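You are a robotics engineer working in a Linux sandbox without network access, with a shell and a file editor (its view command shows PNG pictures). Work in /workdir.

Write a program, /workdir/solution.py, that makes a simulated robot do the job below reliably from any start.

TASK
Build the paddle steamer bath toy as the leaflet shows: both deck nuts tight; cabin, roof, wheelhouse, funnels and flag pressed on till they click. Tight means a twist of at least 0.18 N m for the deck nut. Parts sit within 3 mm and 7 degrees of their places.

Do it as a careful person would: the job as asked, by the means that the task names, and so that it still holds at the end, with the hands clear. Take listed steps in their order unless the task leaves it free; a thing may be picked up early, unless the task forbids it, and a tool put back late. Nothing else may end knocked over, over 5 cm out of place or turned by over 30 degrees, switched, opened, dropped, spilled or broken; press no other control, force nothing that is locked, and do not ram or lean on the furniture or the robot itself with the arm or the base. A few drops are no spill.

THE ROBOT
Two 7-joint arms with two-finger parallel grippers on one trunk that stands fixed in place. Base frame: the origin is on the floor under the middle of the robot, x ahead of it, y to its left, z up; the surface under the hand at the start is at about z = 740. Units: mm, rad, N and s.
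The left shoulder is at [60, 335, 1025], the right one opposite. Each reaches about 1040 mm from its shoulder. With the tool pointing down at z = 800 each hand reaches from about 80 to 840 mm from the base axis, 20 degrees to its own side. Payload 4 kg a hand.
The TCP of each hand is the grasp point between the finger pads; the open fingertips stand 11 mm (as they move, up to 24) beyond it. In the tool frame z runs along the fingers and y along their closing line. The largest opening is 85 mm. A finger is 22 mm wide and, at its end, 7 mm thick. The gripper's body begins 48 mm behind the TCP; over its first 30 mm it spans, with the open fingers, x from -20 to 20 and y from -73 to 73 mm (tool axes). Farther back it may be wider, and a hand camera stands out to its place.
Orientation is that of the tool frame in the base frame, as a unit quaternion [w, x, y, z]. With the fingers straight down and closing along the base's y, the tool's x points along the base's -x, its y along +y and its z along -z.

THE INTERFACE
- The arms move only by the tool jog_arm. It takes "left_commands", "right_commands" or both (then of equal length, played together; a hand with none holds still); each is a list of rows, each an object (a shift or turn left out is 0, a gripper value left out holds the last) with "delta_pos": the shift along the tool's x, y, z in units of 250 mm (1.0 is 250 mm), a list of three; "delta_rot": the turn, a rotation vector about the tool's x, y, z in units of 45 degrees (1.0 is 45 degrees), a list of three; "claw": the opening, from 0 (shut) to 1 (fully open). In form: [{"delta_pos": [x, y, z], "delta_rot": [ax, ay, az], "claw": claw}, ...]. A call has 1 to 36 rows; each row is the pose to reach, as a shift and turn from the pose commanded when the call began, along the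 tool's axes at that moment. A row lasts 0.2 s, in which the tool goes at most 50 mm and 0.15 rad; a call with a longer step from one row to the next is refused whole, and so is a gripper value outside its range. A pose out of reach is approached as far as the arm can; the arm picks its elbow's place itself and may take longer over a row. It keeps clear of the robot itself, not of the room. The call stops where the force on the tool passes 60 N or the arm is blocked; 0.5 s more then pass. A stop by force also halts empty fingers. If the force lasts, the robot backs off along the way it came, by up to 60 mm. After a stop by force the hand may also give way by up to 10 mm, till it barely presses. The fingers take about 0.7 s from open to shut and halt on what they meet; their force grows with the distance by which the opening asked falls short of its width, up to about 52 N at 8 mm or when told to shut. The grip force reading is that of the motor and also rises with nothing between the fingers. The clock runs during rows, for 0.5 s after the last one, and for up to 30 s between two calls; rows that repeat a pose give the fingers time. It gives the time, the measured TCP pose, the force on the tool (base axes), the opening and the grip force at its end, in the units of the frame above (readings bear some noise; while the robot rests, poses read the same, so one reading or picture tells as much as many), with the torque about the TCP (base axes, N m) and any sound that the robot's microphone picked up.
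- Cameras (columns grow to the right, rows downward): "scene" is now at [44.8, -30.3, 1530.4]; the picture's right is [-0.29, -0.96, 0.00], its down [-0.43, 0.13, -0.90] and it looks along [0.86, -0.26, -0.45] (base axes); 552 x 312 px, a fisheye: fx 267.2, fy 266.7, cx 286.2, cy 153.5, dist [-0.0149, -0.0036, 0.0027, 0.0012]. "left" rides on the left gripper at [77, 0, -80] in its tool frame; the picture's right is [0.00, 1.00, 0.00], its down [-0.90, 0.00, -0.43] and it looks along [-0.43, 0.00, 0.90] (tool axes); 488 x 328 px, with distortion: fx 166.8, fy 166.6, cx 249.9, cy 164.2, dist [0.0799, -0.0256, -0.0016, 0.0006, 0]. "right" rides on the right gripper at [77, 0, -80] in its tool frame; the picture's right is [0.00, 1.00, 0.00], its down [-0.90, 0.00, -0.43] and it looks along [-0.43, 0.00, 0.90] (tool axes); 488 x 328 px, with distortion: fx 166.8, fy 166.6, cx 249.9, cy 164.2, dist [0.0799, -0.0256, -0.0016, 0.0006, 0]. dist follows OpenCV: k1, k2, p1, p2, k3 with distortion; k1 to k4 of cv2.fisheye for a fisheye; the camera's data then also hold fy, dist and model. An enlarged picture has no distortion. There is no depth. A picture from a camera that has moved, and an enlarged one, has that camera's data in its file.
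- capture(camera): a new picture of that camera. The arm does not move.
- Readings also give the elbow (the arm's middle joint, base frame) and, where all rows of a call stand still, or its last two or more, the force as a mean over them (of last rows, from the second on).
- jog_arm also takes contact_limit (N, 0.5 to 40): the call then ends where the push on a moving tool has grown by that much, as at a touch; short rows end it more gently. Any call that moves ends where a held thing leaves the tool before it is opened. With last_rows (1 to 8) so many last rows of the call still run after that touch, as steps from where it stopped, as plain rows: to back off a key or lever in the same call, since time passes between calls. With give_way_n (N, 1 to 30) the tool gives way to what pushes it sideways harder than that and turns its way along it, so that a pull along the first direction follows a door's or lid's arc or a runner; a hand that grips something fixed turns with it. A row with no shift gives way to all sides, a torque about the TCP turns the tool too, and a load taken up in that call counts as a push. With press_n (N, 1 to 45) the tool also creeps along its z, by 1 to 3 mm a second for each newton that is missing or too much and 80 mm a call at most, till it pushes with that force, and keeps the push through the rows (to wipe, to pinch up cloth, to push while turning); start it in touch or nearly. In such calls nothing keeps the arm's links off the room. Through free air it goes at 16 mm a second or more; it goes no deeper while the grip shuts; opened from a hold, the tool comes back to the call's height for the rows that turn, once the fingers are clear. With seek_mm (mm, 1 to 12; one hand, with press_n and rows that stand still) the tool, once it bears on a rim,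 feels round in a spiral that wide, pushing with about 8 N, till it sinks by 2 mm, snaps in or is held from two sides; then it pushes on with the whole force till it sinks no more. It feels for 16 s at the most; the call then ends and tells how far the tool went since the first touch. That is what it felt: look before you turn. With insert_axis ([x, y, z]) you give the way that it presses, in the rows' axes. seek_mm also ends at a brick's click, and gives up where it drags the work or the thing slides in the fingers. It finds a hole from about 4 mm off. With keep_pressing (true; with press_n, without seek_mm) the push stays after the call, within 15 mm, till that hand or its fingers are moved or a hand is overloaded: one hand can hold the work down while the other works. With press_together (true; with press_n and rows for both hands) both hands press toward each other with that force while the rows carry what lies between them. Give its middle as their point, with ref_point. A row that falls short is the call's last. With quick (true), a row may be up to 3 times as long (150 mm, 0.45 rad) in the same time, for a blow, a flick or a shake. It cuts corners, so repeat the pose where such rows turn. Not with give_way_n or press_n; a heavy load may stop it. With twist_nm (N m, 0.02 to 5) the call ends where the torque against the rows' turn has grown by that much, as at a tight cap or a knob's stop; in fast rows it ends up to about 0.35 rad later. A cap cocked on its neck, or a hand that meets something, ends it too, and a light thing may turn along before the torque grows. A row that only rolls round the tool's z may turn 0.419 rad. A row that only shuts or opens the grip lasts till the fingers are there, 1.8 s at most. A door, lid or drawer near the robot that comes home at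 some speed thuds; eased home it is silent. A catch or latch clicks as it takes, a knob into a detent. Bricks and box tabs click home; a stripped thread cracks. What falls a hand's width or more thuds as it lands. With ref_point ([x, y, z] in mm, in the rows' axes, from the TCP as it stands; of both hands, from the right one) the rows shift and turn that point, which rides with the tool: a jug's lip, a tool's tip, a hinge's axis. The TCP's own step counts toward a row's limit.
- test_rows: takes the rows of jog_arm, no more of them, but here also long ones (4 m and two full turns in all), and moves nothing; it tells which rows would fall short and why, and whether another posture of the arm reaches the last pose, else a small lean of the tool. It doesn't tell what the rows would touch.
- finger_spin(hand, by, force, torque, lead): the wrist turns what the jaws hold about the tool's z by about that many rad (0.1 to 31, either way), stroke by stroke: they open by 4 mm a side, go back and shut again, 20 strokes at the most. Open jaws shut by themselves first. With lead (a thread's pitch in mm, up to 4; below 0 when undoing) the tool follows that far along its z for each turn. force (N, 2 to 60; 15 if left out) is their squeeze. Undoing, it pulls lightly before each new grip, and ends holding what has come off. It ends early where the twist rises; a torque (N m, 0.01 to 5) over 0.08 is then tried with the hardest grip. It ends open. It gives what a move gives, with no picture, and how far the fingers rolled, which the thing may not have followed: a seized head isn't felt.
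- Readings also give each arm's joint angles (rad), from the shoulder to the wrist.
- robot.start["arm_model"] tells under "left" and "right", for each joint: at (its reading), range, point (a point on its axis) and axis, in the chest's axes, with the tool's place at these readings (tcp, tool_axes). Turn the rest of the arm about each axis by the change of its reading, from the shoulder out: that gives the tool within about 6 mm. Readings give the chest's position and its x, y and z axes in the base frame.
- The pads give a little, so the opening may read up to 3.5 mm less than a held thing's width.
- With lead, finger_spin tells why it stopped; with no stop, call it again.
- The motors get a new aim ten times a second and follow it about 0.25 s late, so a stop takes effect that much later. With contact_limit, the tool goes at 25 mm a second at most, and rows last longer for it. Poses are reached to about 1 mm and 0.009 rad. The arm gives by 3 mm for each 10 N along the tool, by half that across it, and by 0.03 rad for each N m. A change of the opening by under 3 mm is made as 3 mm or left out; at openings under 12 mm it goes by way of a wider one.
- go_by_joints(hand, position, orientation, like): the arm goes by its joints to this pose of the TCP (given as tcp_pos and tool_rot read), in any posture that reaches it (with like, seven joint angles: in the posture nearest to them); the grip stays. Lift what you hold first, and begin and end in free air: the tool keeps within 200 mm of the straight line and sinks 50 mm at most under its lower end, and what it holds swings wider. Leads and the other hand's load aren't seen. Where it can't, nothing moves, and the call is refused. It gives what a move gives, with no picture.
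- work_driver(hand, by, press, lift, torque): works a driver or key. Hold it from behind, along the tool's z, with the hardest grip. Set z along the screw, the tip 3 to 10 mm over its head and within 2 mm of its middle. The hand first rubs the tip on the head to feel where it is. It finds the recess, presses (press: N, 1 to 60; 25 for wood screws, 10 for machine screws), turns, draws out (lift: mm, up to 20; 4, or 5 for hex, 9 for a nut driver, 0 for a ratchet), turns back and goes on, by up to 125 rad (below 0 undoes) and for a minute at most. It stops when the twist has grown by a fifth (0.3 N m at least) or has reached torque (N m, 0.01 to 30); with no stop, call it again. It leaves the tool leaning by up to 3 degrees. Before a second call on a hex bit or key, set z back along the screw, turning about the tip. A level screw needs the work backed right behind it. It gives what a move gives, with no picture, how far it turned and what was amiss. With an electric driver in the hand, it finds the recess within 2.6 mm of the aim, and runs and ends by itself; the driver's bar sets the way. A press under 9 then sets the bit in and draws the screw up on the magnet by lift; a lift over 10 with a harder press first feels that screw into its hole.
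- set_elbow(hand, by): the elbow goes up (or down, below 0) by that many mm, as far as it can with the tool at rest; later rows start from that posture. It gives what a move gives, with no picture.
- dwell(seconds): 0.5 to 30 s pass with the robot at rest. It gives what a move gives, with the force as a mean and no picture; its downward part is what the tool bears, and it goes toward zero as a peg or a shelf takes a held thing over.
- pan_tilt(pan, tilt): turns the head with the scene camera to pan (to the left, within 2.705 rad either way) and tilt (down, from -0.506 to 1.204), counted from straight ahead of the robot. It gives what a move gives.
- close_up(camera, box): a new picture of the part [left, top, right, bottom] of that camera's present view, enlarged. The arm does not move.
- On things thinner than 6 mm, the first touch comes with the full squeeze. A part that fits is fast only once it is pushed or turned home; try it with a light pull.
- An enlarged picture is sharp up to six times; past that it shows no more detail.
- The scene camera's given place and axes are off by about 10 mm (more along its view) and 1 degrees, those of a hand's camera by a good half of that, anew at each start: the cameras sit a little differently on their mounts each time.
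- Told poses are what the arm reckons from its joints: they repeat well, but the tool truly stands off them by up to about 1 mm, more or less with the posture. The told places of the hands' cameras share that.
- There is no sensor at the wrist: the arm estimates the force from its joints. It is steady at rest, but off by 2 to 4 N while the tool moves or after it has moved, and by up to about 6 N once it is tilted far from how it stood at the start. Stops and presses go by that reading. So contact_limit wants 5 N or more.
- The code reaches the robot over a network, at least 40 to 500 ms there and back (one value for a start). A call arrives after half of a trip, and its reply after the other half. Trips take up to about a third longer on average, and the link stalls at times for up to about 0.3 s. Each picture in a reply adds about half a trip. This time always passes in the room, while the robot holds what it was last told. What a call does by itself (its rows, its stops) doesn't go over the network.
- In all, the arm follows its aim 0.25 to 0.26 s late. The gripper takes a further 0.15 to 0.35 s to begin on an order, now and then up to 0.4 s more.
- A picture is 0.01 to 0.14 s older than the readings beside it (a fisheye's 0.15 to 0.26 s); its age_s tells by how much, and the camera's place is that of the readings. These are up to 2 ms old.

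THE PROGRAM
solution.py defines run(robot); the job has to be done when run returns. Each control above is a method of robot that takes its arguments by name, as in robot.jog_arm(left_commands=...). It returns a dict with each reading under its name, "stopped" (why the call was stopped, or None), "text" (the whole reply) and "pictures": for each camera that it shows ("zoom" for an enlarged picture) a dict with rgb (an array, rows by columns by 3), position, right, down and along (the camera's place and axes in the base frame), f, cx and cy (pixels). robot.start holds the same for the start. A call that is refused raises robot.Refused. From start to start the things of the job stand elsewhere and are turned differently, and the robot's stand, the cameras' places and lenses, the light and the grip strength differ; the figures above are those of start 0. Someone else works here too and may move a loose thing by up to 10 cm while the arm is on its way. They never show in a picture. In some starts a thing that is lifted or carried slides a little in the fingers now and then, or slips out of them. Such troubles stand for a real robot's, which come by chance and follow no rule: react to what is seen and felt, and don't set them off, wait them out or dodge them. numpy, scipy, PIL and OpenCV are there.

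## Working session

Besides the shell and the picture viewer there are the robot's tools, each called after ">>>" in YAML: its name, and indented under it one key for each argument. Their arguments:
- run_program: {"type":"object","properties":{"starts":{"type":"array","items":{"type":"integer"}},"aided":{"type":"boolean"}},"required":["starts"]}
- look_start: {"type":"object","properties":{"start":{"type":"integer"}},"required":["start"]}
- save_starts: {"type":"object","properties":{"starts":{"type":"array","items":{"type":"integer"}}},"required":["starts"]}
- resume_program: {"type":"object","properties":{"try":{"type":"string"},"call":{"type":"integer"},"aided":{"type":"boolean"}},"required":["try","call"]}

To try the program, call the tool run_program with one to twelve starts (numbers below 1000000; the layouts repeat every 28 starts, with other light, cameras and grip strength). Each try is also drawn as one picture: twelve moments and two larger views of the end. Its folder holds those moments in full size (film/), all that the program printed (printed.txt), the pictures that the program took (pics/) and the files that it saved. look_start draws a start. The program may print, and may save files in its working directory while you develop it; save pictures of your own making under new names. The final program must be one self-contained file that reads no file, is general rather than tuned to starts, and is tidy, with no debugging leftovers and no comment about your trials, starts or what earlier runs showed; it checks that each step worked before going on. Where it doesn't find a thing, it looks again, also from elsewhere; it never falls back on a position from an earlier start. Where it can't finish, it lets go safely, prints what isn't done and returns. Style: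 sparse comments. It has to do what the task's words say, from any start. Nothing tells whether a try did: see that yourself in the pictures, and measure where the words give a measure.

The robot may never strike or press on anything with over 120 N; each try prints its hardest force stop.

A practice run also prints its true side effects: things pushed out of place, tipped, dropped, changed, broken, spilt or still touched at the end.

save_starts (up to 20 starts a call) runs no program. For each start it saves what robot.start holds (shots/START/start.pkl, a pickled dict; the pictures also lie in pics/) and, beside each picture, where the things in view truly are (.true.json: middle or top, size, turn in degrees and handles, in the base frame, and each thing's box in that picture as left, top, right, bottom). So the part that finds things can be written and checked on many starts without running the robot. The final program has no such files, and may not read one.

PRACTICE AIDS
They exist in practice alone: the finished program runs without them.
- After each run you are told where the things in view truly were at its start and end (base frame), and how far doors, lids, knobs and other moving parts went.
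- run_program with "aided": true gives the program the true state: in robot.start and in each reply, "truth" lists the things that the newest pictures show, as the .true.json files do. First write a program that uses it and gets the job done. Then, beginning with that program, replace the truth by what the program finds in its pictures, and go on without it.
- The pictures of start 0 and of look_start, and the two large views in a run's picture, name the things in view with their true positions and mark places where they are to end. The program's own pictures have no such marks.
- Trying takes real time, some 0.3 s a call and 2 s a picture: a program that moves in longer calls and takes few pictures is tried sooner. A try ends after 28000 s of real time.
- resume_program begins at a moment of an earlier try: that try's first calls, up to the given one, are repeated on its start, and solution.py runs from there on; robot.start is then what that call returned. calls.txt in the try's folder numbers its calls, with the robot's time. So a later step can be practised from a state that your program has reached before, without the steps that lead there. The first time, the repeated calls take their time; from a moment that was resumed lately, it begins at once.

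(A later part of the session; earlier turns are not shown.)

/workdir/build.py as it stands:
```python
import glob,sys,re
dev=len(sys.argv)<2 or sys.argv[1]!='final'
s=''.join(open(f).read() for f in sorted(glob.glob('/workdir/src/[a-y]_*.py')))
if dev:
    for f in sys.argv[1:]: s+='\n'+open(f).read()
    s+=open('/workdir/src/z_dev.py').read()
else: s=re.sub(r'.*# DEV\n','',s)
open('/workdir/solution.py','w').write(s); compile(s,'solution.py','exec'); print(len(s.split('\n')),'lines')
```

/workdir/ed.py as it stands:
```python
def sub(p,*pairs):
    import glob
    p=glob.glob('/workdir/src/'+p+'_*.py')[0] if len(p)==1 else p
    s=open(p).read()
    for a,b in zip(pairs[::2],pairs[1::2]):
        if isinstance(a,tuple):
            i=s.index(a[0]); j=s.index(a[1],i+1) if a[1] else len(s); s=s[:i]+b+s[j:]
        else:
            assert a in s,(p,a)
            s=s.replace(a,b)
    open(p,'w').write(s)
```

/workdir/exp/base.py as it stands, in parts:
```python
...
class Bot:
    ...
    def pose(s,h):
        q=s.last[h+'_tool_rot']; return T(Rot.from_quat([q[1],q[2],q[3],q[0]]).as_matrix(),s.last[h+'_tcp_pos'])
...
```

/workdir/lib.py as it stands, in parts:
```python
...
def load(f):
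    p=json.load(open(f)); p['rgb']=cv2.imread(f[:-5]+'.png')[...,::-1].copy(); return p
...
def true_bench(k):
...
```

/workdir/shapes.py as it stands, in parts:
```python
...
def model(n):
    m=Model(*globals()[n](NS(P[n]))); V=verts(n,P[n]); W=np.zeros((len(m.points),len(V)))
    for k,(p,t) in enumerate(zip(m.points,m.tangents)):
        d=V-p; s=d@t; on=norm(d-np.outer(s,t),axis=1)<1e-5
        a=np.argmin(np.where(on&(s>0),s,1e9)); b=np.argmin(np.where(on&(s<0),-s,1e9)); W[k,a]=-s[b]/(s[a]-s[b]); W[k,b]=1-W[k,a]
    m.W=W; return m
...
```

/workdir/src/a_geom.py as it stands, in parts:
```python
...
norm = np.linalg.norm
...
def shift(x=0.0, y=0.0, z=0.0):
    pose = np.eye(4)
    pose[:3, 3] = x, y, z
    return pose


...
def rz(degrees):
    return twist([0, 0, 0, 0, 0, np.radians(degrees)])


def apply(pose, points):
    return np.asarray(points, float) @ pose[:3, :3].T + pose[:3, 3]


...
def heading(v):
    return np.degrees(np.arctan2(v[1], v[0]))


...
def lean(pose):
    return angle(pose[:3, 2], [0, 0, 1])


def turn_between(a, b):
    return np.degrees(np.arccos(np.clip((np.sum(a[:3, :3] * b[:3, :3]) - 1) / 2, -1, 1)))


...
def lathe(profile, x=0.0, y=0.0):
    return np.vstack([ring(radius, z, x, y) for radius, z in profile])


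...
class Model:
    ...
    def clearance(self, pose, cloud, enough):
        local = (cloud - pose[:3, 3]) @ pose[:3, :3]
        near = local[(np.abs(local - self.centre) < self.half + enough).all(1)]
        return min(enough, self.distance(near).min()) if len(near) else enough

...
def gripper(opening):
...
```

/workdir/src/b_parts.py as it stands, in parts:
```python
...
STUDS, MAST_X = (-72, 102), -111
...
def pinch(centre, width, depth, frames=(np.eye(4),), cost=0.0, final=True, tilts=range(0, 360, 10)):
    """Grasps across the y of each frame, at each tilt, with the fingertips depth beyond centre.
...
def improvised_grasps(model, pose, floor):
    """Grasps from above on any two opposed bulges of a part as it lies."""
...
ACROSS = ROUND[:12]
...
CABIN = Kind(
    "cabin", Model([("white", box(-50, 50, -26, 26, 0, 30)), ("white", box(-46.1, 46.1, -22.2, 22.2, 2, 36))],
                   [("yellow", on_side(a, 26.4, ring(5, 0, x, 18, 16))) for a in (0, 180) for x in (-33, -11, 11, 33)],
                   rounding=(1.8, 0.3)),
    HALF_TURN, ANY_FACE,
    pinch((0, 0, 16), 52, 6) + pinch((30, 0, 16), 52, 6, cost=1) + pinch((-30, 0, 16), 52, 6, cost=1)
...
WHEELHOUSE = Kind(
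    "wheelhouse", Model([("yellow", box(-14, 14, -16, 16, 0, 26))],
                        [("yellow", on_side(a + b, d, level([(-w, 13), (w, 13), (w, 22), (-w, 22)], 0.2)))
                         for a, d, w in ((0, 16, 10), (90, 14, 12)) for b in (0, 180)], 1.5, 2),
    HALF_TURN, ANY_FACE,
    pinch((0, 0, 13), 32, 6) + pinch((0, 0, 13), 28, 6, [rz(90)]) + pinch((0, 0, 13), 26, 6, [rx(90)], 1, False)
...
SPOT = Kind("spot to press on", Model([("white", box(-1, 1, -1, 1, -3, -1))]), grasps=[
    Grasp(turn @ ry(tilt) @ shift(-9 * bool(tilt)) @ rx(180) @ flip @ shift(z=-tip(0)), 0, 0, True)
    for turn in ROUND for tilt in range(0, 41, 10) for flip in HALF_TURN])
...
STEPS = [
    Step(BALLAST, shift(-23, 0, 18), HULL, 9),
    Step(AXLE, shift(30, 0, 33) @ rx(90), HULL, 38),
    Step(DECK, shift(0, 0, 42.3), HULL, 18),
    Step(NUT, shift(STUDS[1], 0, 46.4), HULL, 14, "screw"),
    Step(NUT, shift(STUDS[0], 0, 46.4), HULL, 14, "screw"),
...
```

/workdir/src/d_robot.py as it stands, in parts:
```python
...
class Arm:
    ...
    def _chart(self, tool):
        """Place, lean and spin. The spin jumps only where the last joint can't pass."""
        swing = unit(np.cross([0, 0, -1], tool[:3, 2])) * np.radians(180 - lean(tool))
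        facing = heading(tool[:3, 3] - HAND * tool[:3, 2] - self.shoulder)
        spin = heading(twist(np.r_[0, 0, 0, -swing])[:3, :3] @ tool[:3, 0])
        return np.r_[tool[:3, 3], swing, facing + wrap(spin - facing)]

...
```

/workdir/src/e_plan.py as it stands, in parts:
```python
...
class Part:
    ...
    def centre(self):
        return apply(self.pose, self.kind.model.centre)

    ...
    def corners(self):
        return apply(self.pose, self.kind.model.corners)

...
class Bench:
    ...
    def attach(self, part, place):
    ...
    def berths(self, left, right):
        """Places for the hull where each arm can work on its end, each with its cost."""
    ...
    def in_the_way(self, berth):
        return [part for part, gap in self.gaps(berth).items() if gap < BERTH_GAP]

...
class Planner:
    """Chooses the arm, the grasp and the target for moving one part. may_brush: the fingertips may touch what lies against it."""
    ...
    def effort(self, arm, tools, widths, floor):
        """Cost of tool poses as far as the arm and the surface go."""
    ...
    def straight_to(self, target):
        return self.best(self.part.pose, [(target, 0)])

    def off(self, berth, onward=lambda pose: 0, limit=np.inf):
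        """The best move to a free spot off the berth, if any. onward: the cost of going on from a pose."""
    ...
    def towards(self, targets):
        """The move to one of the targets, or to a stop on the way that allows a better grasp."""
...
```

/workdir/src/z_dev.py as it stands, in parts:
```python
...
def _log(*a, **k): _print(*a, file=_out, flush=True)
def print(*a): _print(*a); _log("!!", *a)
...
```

```bash
cd /workdir && for r in runs/*_start162 runs/*_start134 runs/*_start106 runs/037_start330; do echo $r; grep -h "CHECKPOINT 0" -B1 $r/log.txt 2>/dev/null| head -1| cut -c1-150; done; python3 - <<'EOF'
import pickle,glob
import numpy as np
rows=[]
for f in sorted(glob.glob('/workdir/runs/0[23]*_start*/log.pkl')):
    n=int(f.split('_start')[1].split('/')[0]); run=f.split('/')[-2][:3]
    if run<'028': continue
    try: s=pickle.load(open(f,'rb'))['states']
    except Exception as e: continue
    if len(s)>1 and s[0]['left']==15: rows.append((n%28,n,s[0]['area'].tolist(), s[1]['berth'][:2,3].round().tolist(), s[0]['fixed'][2][:2,3].round().tolist()))
for r in sorted(rows): print(r)
EOF
```

```text
runs/024_start162
#46 sight 0.82 0.93 [0.61 -1.38 -0.20 -0.05 0.00 -0.18 0.17] <669.2 116.0 739.8 h -120.3 0.0 83.9>
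runs/030_start162
#43 sight 0.82 0.89 [0.57 -1.21 0.04 -0.04 -0.03 -0.18 0.21] <666.8 116.1 740.0 h -120.5 0.1 129.2>
runs/023_start134
runs/022_start106
runs/037_start330
#44 sight 0.87 0.89 [-0.17 0.97 -0.18 -0.04 -0.02 -0.01 0.08] <664.4 125.4 739.8 h -120.2 0.0 113.8>
(0, 140, [502.0, 1080.0, -576.0, 602.0], [611.0, 33.0], [675.0, -312.0])
(1, 141, [502.0, 1080.0, -526.0, 650.0], [599.0, 93.0], [688.0, -258.0])
(3, 199, [502.0, 1080.0, -480.0, 696.0], [582.0, 126.0], [686.0, -209.0])
(3, 199, [502.0, 1080.0, -480.0, 696.0], [583.0, 127.0], [686.0, -210.0])
(3, 227, [502.0, 1080.0, -478.0, 700.0], [583.0, 132.0], [687.0, -208.0])
(3, 227, [502.0, 1080.0, -476.0, 700.0], [585.0, 134.0], [688.0, -208.0])
(3, 311, [500.0, 1080.0, -476.0, 700.0], [580.0, 131.0], [686.0, -209.0])
(4, 172, [502.0, 1080.0, -630.0, 548.0], [613.0, 19.0], [685.0, -359.0])
(4, 312, [500.0, 1080.0, -632.0, 546.0], [625.0, -4.0], [681.0, -361.0])
(4, 340, [502.0, 1080.0, -626.0, 548.0], [627.0, -9.0], [682.0, -359.0])
(5, 89, [502.0, 1080.0, -478.0, 700.0], [612.0, 160.0], [683.0, -209.0])
(5, 201, [502.0, 1080.0, -476.0, 714.0], [612.0, 160.0], [685.0, -207.0])
(6, 146, [500.0, 1080.0, -578.0, 612.0], [609.0, 77.0], [675.0, -315.0])
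(6, 174, [500.0, 1080.0, -578.0, 602.0], [610.0, 72.0], [675.0, -314.0])
(6, 202, [504.0, 1080.0, -580.0, 598.0], [615.0, 78.0], [677.0, -316.0])
(7, 175, [502.0, 1080.0, -578.0, 600.0], [612.0, 31.0], [684.0, -310.0])
(8, 148, [504.0, 1080.0, -578.0, 598.0], [645.0, 30.0], [682.0, -309.0])
(9, 149, [504.0, 1080.0, -628.0, 548.0], [599.0, -30.0], [685.0, -362.0])
(9, 205, [502.0, 1080.0, -628.0, 550.0], [597.0, -28.0], [684.0, -359.0])
(11, 179, [502.0, 1080.0, -630.0, 550.0], [627.0, -11.0], [685.0, -360.0])
(12, 152, [504.0, 1080.0, -528.0, 650.0], [616.0, 61.0], [685.0, -260.0])
(12, 208, [502.0, 1080.0, -524.0, 654.0], [629.0, 75.0], [684.0, -256.0])
(15, 351, [504.0, 1080.0, -474.0, 700.0], [613.0, 93.0], [685.0, -209.0])
(17, 157, [502.0, 1080.0, -678.0, 500.0], [567.0, -49.0], [682.0, -409.0])
(17, 213, [488.0, 1080.0, -678.0, 502.0], [553.0, -58.0], [686.0, -409.0])
(19, 159, [500.0, 1080.0, -580.0, 596.0], [580.0, 16.0], [683.0, -311.0])
(20, 160, [500.0, 1080.0, -476.0, 702.0], [610.0, 94.0], [685.0, -208.0])
(21, 161, [502.0, 1080.0, -582.0, 596.0], [613.0, 7.0], [676.0, -312.0])
(21, 217, [500.0, 1080.0, -578.0, 600.0], [610.0, 2.0], [677.0, -308.0])
(21, 357, [500.0, 1080.0, -578.0, 612.0], [609.0, -1.0], [679.0, -309.0])
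(22, 162, [556.0, 1080.0, -524.0, 640.0], [667.0, 116.0], [734.0, -258.0])
(22, 330, [554.0, 1080.0, -522.0, 652.0], [664.0, 125.0], [734.0, -256.0])
(23, 163, [502.0, 1080.0, -578.0, 598.0], [627.0, 21.0], [673.0, -314.0])
(23, 163, [502.0, 1080.0, -578.0, 598.0], [628.0, 21.0], [673.0, -314.0])
(24, 164, [502.0, 1080.0, -576.0, 610.0], [613.0, 17.0], [684.0, -308.0])
(25, 165, [500.0, 1080.0, -578.0, 600.0], [610.0, 30.0], [685.0, -311.0])
(26, 166, [506.0, 1080.0, -576.0, 596.0], [618.0, -9.0], [689.0, -298.0])
(26, 222, [494.0, 1080.0, -580.0, 600.0], [605.0, -10.0], [690.0, -301.0])
(27, 167, [494.0, 1080.0, -630.0, 556.0], [589.0, -47.0], [688.0, -360.0])
(27, 307, [508.0, 1080.0, -622.0, 544.0], [589.0, -50.0], [686.0, -359.0])
```

```bash
cd /workdir && cp -r src src_037 && python3 - <<'EOF'
from ed import sub
sub('b', '''    grasps=pinch((0, 0, 6), 52, 4.5) + pinch((25, 0, 6), 52, 4.5, cost=1) + pinch((-25, 0, 6), 52, 4.5, cost=1)
    + pinch((2, 0, 16), 16, 3.5, ACROSS[::3], 2))''', '''    grasps=pinch((0, 0, 6), 52, 4.5) + pinch((25, 0, 6), 52, 4.5, cost=1) + pinch((-25, 0, 6), 52, 4.5, cost=1)
    + pinch((0, 0, 6), 52, 2.6, cost=5, tilts=(-10, 10)) + pinch((0, 0, 6), 52, 0.8, cost=6, tilts=(-20, 20))
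    + pinch((2, 0, 16), 16, 3.5, ACROSS[::3], 2))''')
EOF
cat > t_mc.py <<'EOF'
from lib import *
for seed in map(int,sys.argv[1:]):
    k=seed%28; rng=np.random.default_rng(seed)
    w=true_bench(k); b=w.bench
    dx=b.trays[0].pose[0,3]-683; b.area[0]+=50*(dx>25)
    if os.environ.get('STAND'):
        d=np.array([(50*(rng.random()<0.5))-50*(dx>25), rng.choice([-100,-50,0,50,100])+10-b.area[2:].mean()])
    else: d=np.zeros(2)
    d=d+rng.uniform(-6,6,2)
    for p in [b.leaflet,b.boat,*b.trays,*b.loose]:
        if p.pose is not None: p.pose=shift(*d)@p.pose
    b.area=b.area+[d[0],0,d[1],d[1]]+rng.uniform(-6,6,4)
    out=[]; t0=time.time()
    try:
        B=b.berths(*w.arms)
        for p in b.in_the_way(B[0][0]): m=Planner(b,w.arms,p).off(B[0][0]); p.pose=m.target; out.append('clear '+p.kind.name)
        m=Planner(b,w.arms,b.boat).towards([x for x in B if not b.in_the_way(x[0])]); b.boat.pose=b.berth=m.target; out.append('hull %.1f %s'%(m.cost,m.target[:2,3].round()))
    except (Setback,AttributeError) as e: print(seed,k,d.round(),'HULL FAIL',e,flush=True); continue
    for i,step in enumerate(STEPS):
        if i in (3,4,5,8,11): b.boat.pose=b.berth@shift(*rng.uniform(-11,11,2))@rz(rng.uniform(-6,6))
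        part=next(p for p in b.loose if p.kind is step.kind); s=''
        if part.pose is None: b.attach(part,step.place); continue
        try:
            for n in range(4):
                seat=b.boat.pose@step.place
                m=Planner(b,w.arms,part).towards([(seat, 0)] + [(seat @ a, 2 + turn_between(a, np.eye(4)) / 180) for a in step.askew])
                s+=' %s%.0f(%.0f>%.0f)'%(m.arm.name[0],m.cost,180-lean(part.pose@m.grasp.tool),180-lean(m.target@m.grasp.tool)); part.pose=m.target
                if m.final: break
            else: s+=' LOOP'
        except (Setback,AttributeError): s+=' FAIL'
        if n>1 or 'FAIL' in s: out.append(step.kind.name.split()[-1][:6]+s)
        try:
            def touch(arms,pt,keep=()):
                sp=Part(SPOT); sp.pose=shift(*apply(b.boat.pose,pt))@shift(z=8); m=Planner(b,arms,sp,keep_off=keep).straight_to(sp.pose); t=180-lean(sp.pose@m.grasp.tool)
                if m.cost>4: out.append('touch %s %.0f/%.1f'%(step.kind.name[-5:],t,m.cost))
            if 'FAIL' in s or 'LOOP' in s: part.pose=seat
            if step.askew: Planner(b,w.arms,part,45).straight_to(seat).cost
            if step.fastening=='click': touch(w.arms,apply(step.place,[0,0,step.kind.model.corners[:,2].max()]))
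            if step.fastening=='screw':
                far=[MAST_X,0,62] if step.place[0,3]>0 else [102,0,62]; h=w.arms[0 if apply(b.boat.pose,far)[1]>part.centre[1] else 1]
                touch([h],far,[lathe([(r, z) for r in (60, 100, 140) for z in range(80, 400, 15)]) + part.centre]); Planner(b,[h.other],part,4).straight_to(part.pose).cost
        except (Setback,AttributeError) as e: out.append('AFTER FAIL '+step.kind.name)
        b.attach(part,step.place)
    print(seed,k,d.round(),'%.0fs'%(time.time()-t0),' | '.join(out),flush=True)
EOF
(timeout 560 python3 t_mc.py 22 50 78 $(seq 0 2 27) > mc_a.txt 2>&1 &) ; timeout 560 python3 t_mc.py 106 134 $(seq 1 2 27) > mc_b.txt 2>&1; cat mc_a.txt mc_b.txt
```

```text
22 22 [-2. -4.] 22s hull 7.0 [657. 109.]
50 22 [3. 4.] 23s hull 7.8 [668. 123.]
78 22 [-1.  5.] 21s hull 7.4 [663. 125.]
0 0 [ 2. -3.] 14s hull 4.1 [610.  29.]
2 2 [-3. -2.] 16s hull 5.0 [615.  20.]
4 4 [5. 0.] 19s hull 4.2 [640. -10.]
6 6 [ 0. -2.] 14s hull 5.3 [613.  76.]
8 8 [-2.  6.] 20s hull 6.2 [640.  38.]
10 10 [ 5. -4.] 16s hull 3.4 [608.  -6.]
12 12 [-3.  5.] 20s hull 5.7 [607.  63.]
14 14 [ 4. -2.] 15s hull 6.3 [620.  39.]
16 16 [ 1. -1.] 16s hull 4.9 [595.  47.]
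18 18 [-1.  3.] 13s hull 2.6 [595. -27.]
20 20 [-3. -0.] 16s hull 6.2 [607.  96.]
22 22 [-2. -4.] 19s hull 7.0 [657. 109.]
24 24 [-2. -1.] 18s hull 5.9 [613.  20.]
106 22 [ 6. -6.] 24s hull 7.5 [665. 105.]
134 22 [6. 0.] 22s hull 8.0 [670. 121.]
1 1 [0. 5.] 16s hull 4.1 [595.  94.]
3 3 [-5. -3.] 25s hull 5.3 [628. 134.]
5 5 [4. 4.] 19s hull 5.9 [618. 160.]
7 7 [2. 5.] 18s hull 5.9 [619.  36.]
9 9 [ 4. -3.] 15s hull 2.8 [605. -39.]
11 11 [-4. -0.] 14s hull 3.7 [626. -10.]
13 13 [4. 4.] 18s hull 3.9 [622. -56.]
15 15 [2. 4.] 14s clear rudder | hull 11.1 [614.  92.]
17 17 [ 4. -4.] 17s hull 5.3 [574. -56.]
19 19 [-1.  5.] 18s hull 3.2 [580.  25.]
21 21 [3. 1.] 15s hull 4.2 [620.   6.]
23 23 [2. 2.] 15s hull 4.3 [627.  31.]
25 25 [-4. -6.] 19s hull 6.8 [607.  29.]
27 27 [ 2. -2.] 16s hull 6.3 [582. -48.]
```

```bash
cd /workdir && (STAND=1 timeout 570 python3 t_mc.py $(seq 100 2 160) > mc_a.txt 2>&1 &) ; STAND=1 timeout 570 python3 t_mc.py $(seq 101 2 160) > mc_b.txt 2>&1; cat mc_a.txt mc_b.txt | wc -l; cat mc_a.txt mc_b.txt | grep "|\|FAIL"
```

```text
61
126 14 [ 45. -94.] 15s clear ballast block | hull 10.0 [624. -40.]
132 20 [  53. -195.] 15s clear ballast block | hull 9.6 [641. -73.]
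136 24 [45. 48.] 19s hull 8.8 [663.  69.] | AFTER FAIL flag
111 27 [ 50. 102.] 17s hull 8.5 [637.  56.] | cabin FAIL
127 15 [ 48. -45.] 14s clear rudder | hull 11.6 [614.  60.]
139 27 [46. 95.] 14s hull 8.2 [635.  55.] | cabin FAIL
143 3 [ 50. -48.] 26s hull 5.6 [637.  89.] | wheelh FAIL
149 9 [ 47. 153.] 12s hull 6.1 [630. 116.] | cabin FAIL
155 15 [48.  2.] 14s clear rudder | hull 12.3 [659.  92.]
```

```bash
cd /workdir && cat > t6.py <<'EOF'
from lib import *
for k,d,kind in ((27,(50,102),CABIN),(9,(47,153),CABIN),(3,(50,-48),WHEELHOUSE)):
    w=true_bench(k); b=w.bench
    for p in [b.leaflet,b.boat,*b.trays,*b.loose]:
        if p.pose is not None: p.pose=shift(*d)@p.pose
    part=next(p for p in b.loose if p.kind is kind)
    print(k,part.pose[:3,3],heading(part.pose[:3,0]),lean(part.pose),'reach',[norm((part.centre-a.shoulder)[:2]).round() for a in w.arms],'leaflet',b.leaflet.pose[:3,3],'tray',b.trays[0].pose[:3,3])
    pl=Planner(b,w.arms,part,more_grasps=improvised_grasps(kind.model,part.pose,744))
    picks=part.pose@pl.tools; c=pl.effort(w.arms[1],picks,pl.widths,744)
    print(np.isfinite(c).sum())
    for g in np.argsort(c)[:8]:
        print("  ", c[g].round(1), pl.widths[g], w.arms[1]._chart(picks[g]), pl.encloses(g), [(p.kind.name,round(gripper(pl.widths[g] + 1).clearance(picks[g], apply(p.pose, p.kind.obstacle.cloud), 30))) for p in [b.leaflet,*b.trays,*b.loose] if p is not part and p.pose is not None and gripper(pl.widths[g] + 1).clearance(picks[g], apply(p.pose, p.kind.obstacle.cloud), 30)<2])
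EOF
python3 t6.py
```

```text
27 [ 932. -289.  740.] -58.00000000000001 0.0 reach [np.float64(1069.0), np.float64(873.0)] leaflet [915.  62. 740.] tray [ 735. -258.  740.]
0
   inf 52.0 [ 932.   -289.    770.38   -0.      0.      0.    -58.  ] True []
   inf 52.0 [ 932.   -289.    770.38   -0.      0.      0.    122.  ] True []
   inf 52.0 [ 933.32 -291.12  770.16    0.15    0.09    0.    -58.  ] True []
   inf 52.0 [ 933.32 -291.12  770.16    0.15    0.09    0.    122.  ] True []
   inf 52.0 [ 934.61 -293.17  769.51    0.3     0.18    0.    -58.  ] True []
   inf 52.0 [ 934.61 -293.17  769.51    0.3     0.18    0.    122.  ] True []
   inf 52.0 [ 935.81 -295.1   768.45    0.44    0.28    0.    -58.  ] True []
   inf 52.0 [ 935.81 -295.1   768.45    0.44    0.28    0.    122.  ] True []
9 [ 930. -163.  740.] 97.0 8.537736462515939e-07 reach [np.float64(1000.0), np.float64(886.0)] leaflet [912. 113. 740.] tray [ 732. -207.  740.]
0
   inf 52.0 [ 930.   -163.    770.38    0.     -0.      0.     97.  ] True []
   inf 52.0 [ 930.   -163.    770.38    0.     -0.      0.    -83.  ] True []
   inf 52.0 [ 929.7  -160.52  770.16   -0.17   -0.02   -0.     97.  ] True []
   inf 52.0 [ 929.7  -160.52  770.16   -0.17   -0.02   -0.    -83.  ] True []
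   inf 52.0 [ 929.4  -158.12  769.51   -0.35   -0.04   -0.     97.  ] True []
   inf 52.0 [ 929.4  -158.12  769.51   -0.35   -0.04   -0.    -83.  ] True []
   inf 52.0 [ 929.12 -155.87  768.45   -0.52   -0.06   -0.     97.  ] True [('leaflet', -6)]
   inf 52.0 [ 929.12 -155.87  768.45   -0.52   -0.06   -0.    -83.  ] True [('leaflet', -6)]
3 [1029. -224.  740.] 46.0 0.0 reach [np.float64(1116.0), np.float64(975.0)] leaflet [915.  62. 740.] tray [ 735. -258.  740.]
0
   inf 32 [1029.   -224.    770.12   -0.     -0.     -0.     46.  ] True [('leaflet', -16)]
   inf 32 [1029.   -224.    770.12   -0.     -0.     -0.   -134.  ] True []
   inf 32 [1031.06 -221.86  769.86   -0.13    0.12    0.     46.  ] True [('leaflet', -17)]
   inf 32 [1031.06 -221.86  769.86   -0.13    0.12    0.   -134.  ] True [('leaflet', -9)]
   inf 32 [1033.07 -219.79  769.08   -0.25    0.24    0.     46.  ] True [('leaflet', -44)]
   inf 32 [1033.07 -219.79  769.08   -0.25    0.24    0.   -134.  ] True [('leaflet', -44)]
   inf 32 [1034.94 -217.84  767.82   -0.38    0.36    0.     46.  ] True [('leaflet', -43)]
   inf 32 [1034.94 -217.84  767.82   -0.38    0.36    0.   -134.  ] True [('leaflet', -43)]
```

```bash
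cd /workdir && grep -n "missed" -B14 -A8 runs/037_start307/log.txt | cut -c1-190; grep -n "missed" -B12 -A6 runs/037_start311/log.txt | cut -c1-190
```

```text
896-#413 RESULT lookout basket 0.97 0.90 <0.1 0.2 -0.8 r -0.6 0.1 -0.0>
897-CHECKPOINT 12 call 688 t 1402.1
898-#413 ACTION bring flag 1402.1
899-#413 plan flag right False 12.07 34 48 48 [649.6 -263.8 767.2 -0.00 0.00 0.00 93.7] [648.7 -311.3 767.3 0.00 -0.02 0.00 36.5]
900-  c690 jog r 648.4 -264.6 817.6 F 1 2 2 o 85.0 0 
901-#416 spot flag 0.84 1.00 <663.5 -269.1 750.3 h -154.1 91.8 115.5>
902-#418 refine flag 0.84 <663.5 -269.0 750.2 h -154.5 90.1 115.5> 0.83 <663.6 -269.4 749.7 h -153.8 92.6 115.6>
903-#418 plan flag right False 11.69 34 48 48 [651.6 -263.1 767.2 -0.00 0.00 0.00 95.5] [647.7 -311.6 767.3 0.00 -0.00 0.00 -8.47]
904-  c692 jog r 648.5 -264.6 817.8 F 1 2 2 o 48.4 0 
905-  c693 jog r 650.8 -262.6 801.9 F 0 2 3 o 48.4 0 
906-  c694 jog r contact=7 650.8 -262.4 765.0 F -1 2 7 o 48.4 1 
907-#420 refine flag 0.77 <663.4 -268.8 750.6 h -154.6 90.1 115.3> 0.77 <663.5 -268.8 750.8 h -154.2 91.2 115.5>
908-  c696 jog r 655.7 -264.1 776.7 F 2 -1 23 o 13.3 46 
909-#420 off <-0.6 -0.3 -1.9 r -0.1 0.2 0.2>
910:!! Trying again: the fingers missed the flag
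911-  c697 jog r 654.5 -263.5 778.3 F 0 0 6 o 12.5 46 
912-  c698 jog r 654.3 -263.5 778.4 F 0 2 2 o 19.1 0 
913-  c699 jog r 653.7 -262.1 826.6 F 3 3 2 o 19.1 0 
914-  c700 jog r 653.6 -262.0 826.4 F 3 3 2 o 85.0 0 
915-#420 ACTION bring flag 1429.1
916-#420 plan flag right False 12.11 34 48 48 [651.6 -262.8 767.6 0.00 0.00 0.00 -84.7] [646.6 -311.0 767.2 -0.00 -0.00 -0.00 126.5]
917-  c702 jog r 651.8 -263.1 817.2 F 1 3 3 o 85.0 0 
918-  c703 jog r 651.8 -263.1 817.1 F 1 2 3 o 85.0 0 
566-#263 ACTION bring wheelhouse 1067.2
567-#263 plan wheelhouse right False 8.71 39 53 53 [971.4 -181.6 763.2 0.47 -0.75 0.00 32.4] [616.8 -462.1 763.5 0.84 -0.23 0.00 75.0]
568-  c448 jog r 970.7 -182.3 813.3 F -0 1 -3 o 85.1 0 
569-#264 spot wheelhouse 0.93 1.00 <979.4 -176.2 740.5 h 46.2 0.9 -123.3>
570-#266 refine wheelhouse 0.94 <979.4 -176.3 740.5 h 46.3 0.2 -133.9> 0.93 <979.1 -176.1 741.6 h 46.3 1.3 -88.5>
571-#266 plan wheelhouse right False 8.28 39 53 53 [968.6 -182.9 764.0 0.46 -0.75 0.00 31.3] [616.8 -462.1 763.5 0.84 -0.23 0.00 75.0]
572-  c450 jog r 970.8 -182.4 813.7 F -0 1 -3 o 53.1 0 
573-  c451 jog r 968.1 -182.8 798.2 F 2 -0 -3 o 53.1 0 
574-  c452 jog r contact=7 968.5 -182.6 761.2 F 1 2 2 o 53.1 0 
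575-#268 refine wheelhouse 0.83 <979.4 -176.5 741.6 h 46.3 0.0 28.7> 0.83 <979.3 -176.4 741.8 h 46.3 0.4 -52.2>
576-  c454 jog r 969.6 -184.5 763.1 F 3 1 1 o 32.3 44 
577-#268 off <2.3 0.1 -2.7 r 0.2 -0.3 -0.2>
578:!! Trying again: the fingers missed the wheelhouse
579-  c455 jog r 969.5 -184.5 762.9 F 2 2 -4 o 38.1 0 
580-  c456 jog r 968.3 -182.8 808.5 F 2 1 -4 o 38.1 0 
581-  c457 jog r 968.1 -182.5 808.2 F 2 2 -4 o 85.1 0 
582-#268 ACTION bring wheelhouse 1091.0
583-#268 plan wheelhouse right False 11.25 39 53 53 [968.7 -183.0 765.1 0.45 -0.75 0.00 31.3] [616.8 -462.1 763.5 0.84 -0.23 0.00 75.0]
584-  c458 jog r 968.5 -183.0 815.2 F 1 1 -3 o 85.1 0 
```

```bash
cd /workdir && python3 - <<'EOF'
from ed import sub
sub('g', '''    except Setback as setback:
        print(f"Stopped: {setback}. Not done: {', '.join(name for name, _ in jobs)}.")''', '''    except Exception as trouble:
        _log(_tb.format_exc())  # DEV
        print(f"Stopped: {trouble}. Not done: {', '.join(name for name, _ in jobs)}.")''')
EOF
python3 build.py
```

```text
2046 lines
```

>>> run_program:
  starts: [330,366,372,374,377,378,380,382]

```text
start 330: the program ran to its end; ended at 1879 s after 940 calls; force stops 0; side effects: none; picture: runs/038_start330/film.png
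truly, at the start (base frame, mm): steamer hull middle [718.0, 66.0, 770.0], turned 9.0 degrees; ballast block middle [640.0, 319.0, 757.0], turned -8.0 degrees; paddle wheel axle middle [769.0, 332.0, 773.0], turned -93.0 degrees; steamer deck middle [728.0, 446.0, 754.0], turned -3.0 degrees; steamer mast middle [775.0, -348.0, 793.0], turned -90.0 degrees; lookout basket middle [659.0, -275.0, 751.0], turned -132.0 degrees; steamer rudder middle [620.0, -321.0, 749.0], turned -85.0 degrees; deck nut middle [636.0, -87.0, 748.0], turned 168.0 degrees; deck nut middle [640.0, -223.0, 752.0], turned -29.0 degrees; steamer cabin middle [838.0, -208.0, 762.0], turned -90.0 degrees; cabin roof middle [755.0, -208.0, 754.0], turned -90.0 degrees; steamer wheelhouse middle [843.0, -320.0, 757.0], turned -90.0 degrees; steamer funnel middle [685.0, -178.0, 766.0], turned -90.0 degrees; steamer funnel middle [719.0, -110.0, 751.0], turned -79.0 degrees; mast flag middle [710.0, -313.0, 748.0], turned 149.0 degrees; green toy tray middle [735.0, -260.0, 760.0], turned -90.0 degrees
truly, at the end (base frame, mm): steamer hull middle [664.0, 118.0, 770.0], turned -121.0 degrees; ballast block middle [680.0, 144.0, 758.0], turned -122.0 degrees; paddle wheel axle middle [653.0, 99.0, 773.0], turned -122.0 degrees; steamer deck middle [668.0, 125.0, 792.0], turned -122.0 degrees; steamer mast middle [727.0, 220.0, 836.0], turned -110.0 degrees; lookout basket middle [727.0, 220.0, 854.0], turned -178.0 degrees; steamer rudder middle [585.0, -12.0, 771.0], turned -122.0 degrees; deck nut middle [615.0, 38.0, 795.0], turned -88.0 degrees; deck nut middle [705.0, 187.0, 795.0], turned 39.0 degrees; steamer cabin middle [660.0, 112.0, 805.0], turned 58.0 degrees; cabin roof middle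 [660.0, 112.0, 828.0], turned -122.0 degrees; steamer wheelhouse middle [678.0, 140.0, 841.0], turned -121.0 degrees; steamer funnel middle [659.0, 110.0, 850.0], turned -112.0 degrees; steamer funnel middle [642.0, 83.0, 850.0], turned 179.0 degrees; mast flag middle [722.0, 211.0, 880.0], turned -122.0 degrees
Trying again: the right arm stopped in row 7 (right hand): the held thing left the tool; the commanded pose is now the measured one
The steamer is built.

start 366: the program ran to its end; ended at 1723 s after 863 calls; force stops 0; side effects: none; picture: runs/038_start366/film.png
truly, at the start (base frame, mm): steamer hull middle [678.0, 11.0, 770.0], turned -24.0 degrees; ballast block middle [594.0, 234.0, 757.0], turned -92.0 degrees; paddle wheel axle middle [742.0, 226.0, 773.0], turned -92.0 degrees; steamer deck middle [701.0, 339.0, 754.0], turned -2.0 degrees; steamer mast middle [725.0, -398.0, 793.0], turned -90.0 degrees; lookout basket middle [577.0, -344.0, 751.0], turned -90.0 degrees; steamer rudder middle [663.0, -408.0, 752.0], turned 174.0 degrees; deck nut middle [587.0, -214.0, 752.0], turned 163.0 degrees; deck nut middle [593.0, -290.0, 752.0], turned 50.0 degrees; steamer cabin middle [788.0, -258.0, 762.0], turned -90.0 degrees; cabin roof middle [705.0, -258.0, 754.0], turned -90.0 degrees; steamer wheelhouse middle [876.0, -339.0, 753.0], turned 39.0 degrees; steamer funnel middle [701.0, -167.0, 751.0], turned -121.0 degrees; steamer funnel middle [618.0, -155.0, 751.0], turned -73.0 degrees; mast flag middle [652.0, -317.0, 748.0], turned -178.0 degrees; green toy tray middle [685.0, -310.0, 760.0], turned -90.0 degrees
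truly, at the end (base frame, mm): steamer hull middle [617.0, 13.0, 770.0], turned -120.0 degrees; ballast block middle [632.0, 39.0, 758.0], turned 60.0 degrees; paddle wheel axle middle [606.0, -7.0, 773.0], turned -120.0 degrees; steamer deck middle [621.0, 20.0, 792.0], turned -120.0 degrees; steamer mast middle [677.0, 117.0, 836.0], turned -118.0 degrees; lookout basket middle [678.0, 116.0, 854.0], turned -29.0 degrees; steamer rudder middle [542.0, -120.0, 771.0], turned -119.0 degrees; deck nut middle [570.0, -69.0, 795.0], turned -70.0 degrees; deck nut middle [656.0, 82.0, 795.0], turned -72.0 degrees; steamer cabin middle [614.0, 7.0, 805.0], turned -120.0 degrees; cabin roof middle [614.0, 7.0, 828.0], turned -120.0 degrees; steamer wheelhouse middle [630.0, 35.0, 841.0], turned 60.0 degrees; steamer funnel middle [597.0, -23.0, 850.0], turned 180.0 degrees; steamer funnel middle [613.0, 5.0, 850.0], turned 131.0 degrees; mast flag middle [672.0, 108.0, 880.0], turned -120.0 degrees
The steamer is built.

start 372: the program ran to its end; ended at 1776 s after 839 calls; force stops 0; side effects: none; picture: runs/038_start372/film.png
truly, at the start (base frame, mm): steamer hull middle [674.0, -4.0, 770.0], turned 168.0 degrees; ballast block middle [568.0, 174.0, 753.0], turned -63.0 degrees; paddle wheel axle middle [745.0, 217.0, 771.0], turned 164.0 degrees; steamer deck middle [684.0, 382.0, 754.0], turned 0.0 degrees; steamer mast middle [721.0, -398.0, 793.0], turned -91.0 degrees; lookout basket middle [592.0, -343.0, 751.0], turned 72.0 degrees; steamer rudder middle [675.0, -399.0, 749.0], turned 135.0 degrees; deck nut middle [589.0, -135.0, 748.0], turned -26.0 degrees; deck nut middle [581.0, -210.0, 752.0], turned 112.0 degrees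; steamer cabin middle [880.0, -299.0, 758.0], turned -81.0 degrees; cabin roof middle [704.0, -258.0, 754.0], turned -91.0 degrees; steamer wheelhouse middle [783.0, -285.0, 757.0], turned 108.0 degrees; steamer funnel middle [645.0, -240.0, 755.0], turned 14.0 degrees; steamer funnel middle [712.0, -343.0, 755.0], turned -110.0 degrees; mast flag middle [673.0, -344.0, 748.0], turned 81.0 degrees
truly, at the end (base frame, mm): steamer hull middle [641.0, 23.0, 770.0], turned -91.0 degrees; ballast block middle [641.0, 53.0, 758.0], turned 90.0 degrees; paddle wheel axle middle [640.0, 0.0, 773.0], turned -90.0 degrees; steamer deck middle [641.0, 30.0, 792.0], turned -91.0 degrees; steamer mast middle [642.0, 142.0, 836.0], turned -167.0 degrees; lookout basket middle [642.0, 142.0, 854.0], turned 114.0 degrees; steamer rudder middle [640.0, -130.0, 771.0], turned -89.0 degrees; deck nut middle [640.0, -71.0, 795.0], turned -145.0 degrees; deck nut middle [642.0, 102.0, 795.0], turned 89.0 degrees; steamer cabin middle [640.0, 15.0, 805.0], turned -91.0 degrees; cabin roof middle [640.0, 15.0, 828.0], turned -91.0 degrees; steamer wheelhouse middle [641.0, 48.0, 841.0], turned -91.0 degrees; steamer funnel middle [640.0, -19.0, 850.0], turned 180.0 degrees; steamer funnel middle [640.0, 13.0, 850.0], turned 179.0 degrees; mast flag middle [642.0, 132.0, 880.0], turned -91.0 degrees
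The steamer is built.

start 374: the program ran to its end; ended at 1592 s after 807 calls; force stops 0; side effects: none; picture: runs/038_start374/film.png
truly, at the start (base frame, mm): steamer hull middle [702.0, -10.0, 770.0], turned -92.0 degrees; ballast block middle [572.0, 209.0, 757.0], turned 89.0 degrees; paddle wheel axle middle [731.0, 236.0, 773.0], turned -85.0 degrees; steamer deck middle [676.0, 343.0, 754.0], turned 5.0 degrees; steamer mast middle [725.0, -448.0, 793.0], turned -90.0 degrees; lookout basket middle [591.0, -313.0, 751.0], turned 180.0 degrees; steamer rudder middle [596.0, -378.0, 749.0], turned -117.0 degrees; deck nut middle [665.0, -453.0, 752.0], turned -133.0 degrees; deck nut middle [576.0, -259.0, 752.0], turned -108.0 degrees; steamer cabin middle [788.0, -308.0, 762.0], turned -90.0 degrees; cabin roof middle [705.0, -308.0, 754.0], turned -90.0 degrees; steamer wheelhouse middle [781.0, -395.0, 757.0], turned 147.0 degrees; steamer funnel middle [640.0, -206.0, 751.0], turned 146.0 degrees; steamer funnel middle [635.0, -334.0, 766.0], turned -90.0 degrees; mast flag middle [650.0, -390.0, 755.0], turned 0.0 degrees; green toy tray middle [685.0, -360.0, 760.0], turned -90.0 degrees
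truly, at the end (base frame, mm): steamer hull middle [609.0, -3.0, 770.0], turned -109.0 degrees; ballast block middle [619.0, 27.0, 758.0], turned -109.0 degrees; paddle wheel axle middle [602.0, -24.0, 773.0], turned -109.0 degrees; steamer deck middle [612.0, 5.0, 792.0], turned -109.0 degrees; steamer mast middle [649.0, 111.0, 836.0], turned -145.0 degrees; lookout basket middle [650.0, 111.0, 854.0], turned 102.0 degrees; steamer rudder middle [558.0, -146.0, 771.0], turned -109.0 degrees; deck nut middle [635.0, 73.0, 795.0], turned -168.0 degrees; deck nut middle [578.0, -91.0, 795.0], turned -147.0 degrees; steamer cabin middle [607.0, -9.0, 805.0], turned -109.0 degrees; cabin roof middle [607.0, -9.0, 828.0], turned -109.0 degrees; steamer wheelhouse middle [618.0, 22.0, 841.0], turned -110.0 degrees; steamer funnel middle [596.0, -41.0, 850.0], turned -163.0 degrees; steamer funnel middle [606.0, -11.0, 850.0], turned 52.0 degrees; mast flag middle [646.0, 101.0, 880.0], turned -110.0 degrees
The steamer is built.

start 377: the program ran to its end; ended at 1822 s after 859 calls; force stops 0; side effects: none; picture: runs/038_start377/film.png
truly, at the start (base frame, mm): steamer hull middle [746.0, -97.0, 770.0], turned 124.0 degrees; ballast block middle [564.0, 174.0, 757.0], turned -85.0 degrees; paddle wheel axle middle [712.0, 184.0, 773.0], turned -85.0 degrees; steamer deck middle [657.0, 292.0, 754.0], turned 5.0 degrees; steamer mast middle [725.0, -498.0, 793.0], turned -90.0 degrees; lookout basket middle [688.0, -488.0, 751.0], turned 133.0 degrees; steamer rudder middle [613.0, -504.0, 749.0], turned -14.0 degrees; deck nut middle [580.0, -358.0, 752.0], turned 9.0 degrees; deck nut middle [585.0, -261.0, 748.0], turned 178.0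 degrees; steamer cabin middle [788.0, -358.0, 762.0], turned -90.0 degrees; cabin roof middle [705.0, -358.0, 754.0], turned -90.0 degrees; steamer wheelhouse middle [869.0, -397.0, 753.0], turned 7.0 degrees; steamer funnel middle [702.0, -441.0, 755.0], turned 28.0 degrees; steamer funnel middle [635.0, -384.0, 766.0], turned -90.0 degrees; mast flag middle [624.0, -426.0, 748.0], turned 35.0 degrees; green toy tray middle [685.0, -410.0, 760.0], turned -90.0 degrees
truly, at the end (base frame, mm): steamer hull middle [630.0, -79.0, 770.0], turned -75.0 degrees; ballast block middle [622.0, -50.0, 758.0], turned 104.0 degrees; paddle wheel axle middle [636.0, -100.0, 773.0], turned -76.0 degrees; steamer deck middle [629.0, -72.0, 792.0], turned -75.0 degrees; steamer mast middle [601.0, 37.0, 836.0], turned -173.0 degrees; lookout basket middle [601.0, 37.0, 854.0], turned -140.0 degrees; steamer rudder middle [668.0, -227.0, 771.0], turned -78.0 degrees; deck nut middle [654.0, -170.0, 795.0], turned -101.0 degrees; deck nut middle [610.0, -2.0, 795.0], turned 67.0 degrees; steamer cabin middle [633.0, -86.0, 805.0], turned -75.0 degrees; cabin roof middle [633.0, -86.0, 828.0], turned -75.0 degrees; steamer wheelhouse middle [625.0, -54.0, 841.0], turned 105.0 degrees; steamer funnel middle [641.0, -119.0, 850.0], turned -180.0 degrees; steamer funnel middle [633.0, -88.0, 850.0], turned -45.0 degrees; mast flag middle [604.0, 27.0, 880.0], turned -75.0 degrees
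Trying again: the fingers met something above the rudder
Trying again: the fingers met something above the rudder
The steamer is built.

start 378: the program ran to its end; ended at 176 s after 90 calls; force stops 0; side effects: none; picture: runs/038_start378/film.png
truly, at the start (base frame, mm): steamer hull middle [716.0, 21.0, 770.0], turned -91.0 degrees; ballast block middle [580.0, 167.0, 753.0], turned 69.0 degrees; paddle wheel axle middle [732.0, 253.0, 773.0], turned -94.0 degrees; steamer deck middle [693.0, 368.0, 754.0], turned -4.0 degrees; steamer mast middle [725.0, -398.0, 793.0], turned -90.0 degrees; lookout basket middle [577.0, -344.0, 751.0], turned -90.0 degrees; steamer rudder middle [598.0, -396.0, 771.0], turned 0.0 degrees; deck nut middle [575.0, -139.0, 748.0], turned 83.0 degrees; deck nut middle [602.0, -219.0, 752.0], turned 44.0 degrees; steamer cabin middle [788.0, -258.0, 762.0], turned -90.0 degrees; cabin roof middle [705.0, -258.0, 754.0], turned -90.0 degrees; steamer wheelhouse middle [793.0, -370.0, 757.0], turned -90.0 degrees; steamer funnel middle [640.0, -155.0, 751.0], turned 89.0 degrees; steamer funnel middle [716.0, -167.0, 751.0], turned -117.0 degrees; mast flag middle [673.0, -334.0, 748.0], turned -157.0 degrees; green toy tray middle [685.0, -310.0, 760.0], turned -90.0 degrees
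truly, at the end (base frame, mm): steamer hull middle [612.0, 33.0, 770.0], turned -120.0 degrees; ballast block middle [628.0, 59.0, 758.0], turned 60.0 degrees; paddle wheel axle middle [732.0, 253.0, 773.0], turned -94.0 degrees; steamer deck middle [693.0, 368.0, 754.0], turned -4.0 degrees; steamer mast middle [725.0, -398.0, 793.0], turned -90.0 degrees; lookout basket middle [577.0, -344.0, 751.0], turned -90.0 degrees; steamer rudder middle [598.0, -396.0, 771.0], turned 0.0 degrees; deck nut middle [575.0, -139.0, 748.0], turned 83.0 degrees; deck nut middle [602.0, -219.0, 752.0], turned 44.0 degrees; steamer cabin middle [788.0, -258.0, 762.0], turned -90.0 degrees; cabin roof middle [705.0, -258.0, 754.0], turned -90.0 degrees; steamer wheelhouse middle [793.0, -370.0, 757.0], turned -90.0 degrees; steamer funnel middle [640.0, -155.0, 751.0], turned 89.0 degrees; steamer funnel middle [716.0, -167.0, 751.0], turned -117.0 degrees; mast flag middle [673.0, -334.0, 748.0], turned -157.0 degrees
Trying again: there is no clear way to the ballast block
Trying again: there is no clear way to the ballast block
Trying again: there is no clear way to the ballast block
Stopped: there is no clear way to the ballast block. Not done: ballast block, paddle wheel axle, deck, deck nut, deck nut, cabin, cabin roof, wheelhouse, funnel, funnel, mast, lookout basket, flag, rudder, last check of the catches.

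start 380: the program ran to its end; ended at 1751 s after 865 calls; force stops 0; side effects: none; picture: runs/038_start380/film.png
truly, at the start (base frame, mm): steamer hull middle [688.0, -1.0, 770.0], turned 153.0 degrees; ballast block middle [601.0, 269.0, 757.0], turned -81.0 degrees; paddle wheel axle middle [743.0, 238.0, 771.0], turned 152.0 degrees; steamer deck middle [684.0, 394.0, 754.0], turned 9.0 degrees; steamer mast middle [725.0, -398.0, 793.0], turned -90.0 degrees; lookout basket middle [567.0, -177.0, 747.0], turned -162.0 degrees; steamer rudder middle [643.0, -387.0, 749.0], turned -142.0 degrees; deck nut middle [603.0, -346.0, 752.0], turned 177.0 degrees; deck nut middle [601.0, -289.0, 752.0], turned 159.0 degrees; steamer cabin middle [788.0, -258.0, 762.0], turned -90.0 degrees; cabin roof middle [705.0, -258.0, 754.0], turned -90.0 degrees; steamer wheelhouse middle [877.0, -384.0, 753.0], turned -180.0 degrees; steamer funnel middle [635.0, -228.0, 766.0], turned -90.0 degrees; steamer funnel middle [697.0, -361.0, 755.0], turned 43.0 degrees; mast flag middle [669.0, -163.0, 744.0], turned -48.0 degrees
truly, at the end (base frame, mm): steamer hull middle [607.0, 44.0, 770.0], turned -107.0 degrees; ballast block middle [616.0, 73.0, 758.0], turned -107.0 degrees; paddle wheel axle middle [600.0, 22.0, 773.0], turned 73.0 degrees; steamer deck middle [610.0, 51.0, 792.0], turned -107.0 degrees; steamer mast middle [642.0, 158.0, 836.0], turned -112.0 degrees; lookout basket middle [642.0, 158.0, 854.0], turned -27.0 degrees; steamer rudder middle [563.0, -102.0, 771.0], turned -107.0 degrees; deck nut middle [580.0, -46.0, 795.0], turned 62.0 degrees; deck nut middle [630.0, 120.0, 795.0], turned 56.0 degrees; steamer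 cabin middle [605.0, 36.0, 805.0], turned -107.0 degrees; cabin roof middle [605.0, 36.0, 828.0], turned -107.0 degrees; steamer wheelhouse middle [615.0, 68.0, 841.0], turned -106.0 degrees; steamer funnel middle [605.0, 34.0, 850.0], turned -178.0 degrees; steamer funnel middle [596.0, 4.0, 850.0], turned -168.0 degrees; mast flag middle [639.0, 148.0, 880.0], turned -106.0 degrees
Trying again: the fingers met something above the lookout basket
The steamer is built.

start 382: the program ran to its end; ended at 1595 s after 762 calls; force stops 0; side effects: none; picture: runs/038_start382/film.png
truly, at the start (base frame, mm): steamer hull middle [687.0, 21.0, 770.0], turned -155.0 degrees; ballast block middle [599.0, 252.0, 757.0], turned -93.0 degrees; paddle wheel axle middle [747.0, 243.0, 773.0], turned -93.0 degrees; steamer deck middle [706.0, 357.0, 754.0], turned -3.0 degrees; steamer mast middle [717.0, -452.0, 793.0], turned -91.0 degrees; lookout basket middle [600.0, -387.0, 751.0], turned -87.0 degrees; steamer rudder middle [590.0, -447.0, 771.0], turned -1.0 degrees; deck nut middle [572.0, -279.0, 752.0], turned -91.0 degrees; deck nut middle [571.0, -337.0, 752.0], turned -91.0 degrees; steamer cabin middle [782.0, -313.0, 762.0], turned -91.0 degrees; cabin roof middle [699.0, -311.0, 754.0], turned -91.0 degrees; steamer wheelhouse middle [876.0, -374.0, 753.0], turned -7.0 degrees; steamer funnel middle [723.0, -391.0, 755.0], turned -41.0 degrees; steamer funnel middle [765.0, -402.0, 755.0], turned 92.0 degrees; mast flag middle [641.0, -300.0, 748.0], turned 163.0 degrees; grey toy tray middle [705.0, 305.0, 745.0], turned -93.0 degrees
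truly, at the end (base frame, mm): steamer hull middle [596.0, -38.0, 770.0], turned -91.0 degrees; ballast block middle [596.0, -7.0, 758.0], turned -92.0 degrees; paddle wheel axle middle [596.0, -60.0, 773.0], turned -91.0 degrees; steamer deck middle [596.0, -31.0, 792.0], turned -91.0 degrees; steamer mast middle [598.0, 81.0, 836.0], turned 63.0 degrees; lookout basket middle [598.0, 81.0, 854.0], turned -119.0 degrees; steamer rudder middle [593.0, -191.0, 771.0], turned -91.0 degrees; deck nut middle [594.0, -132.0, 795.0], turned 57.0 degrees; deck nut middle [597.0, 42.0, 795.0], turned -25.0 degrees; steamer cabin middle [595.0, -46.0, 805.0], turned 89.0 degrees; cabin roof middle [595.0, -46.0, 828.0], turned -91.0 degrees; steamer wheelhouse middle [596.0, -13.0, 841.0], turned 89.0 degrees; steamer funnel middle [595.0, -48.0, 850.0], turned -151.0 degrees; steamer funnel middle [595.0, -80.0, 850.0], turned -166.0 degrees; mast flag middle [598.0, 71.0, 880.0], turned -92.0 degrees
The steamer is built.
```

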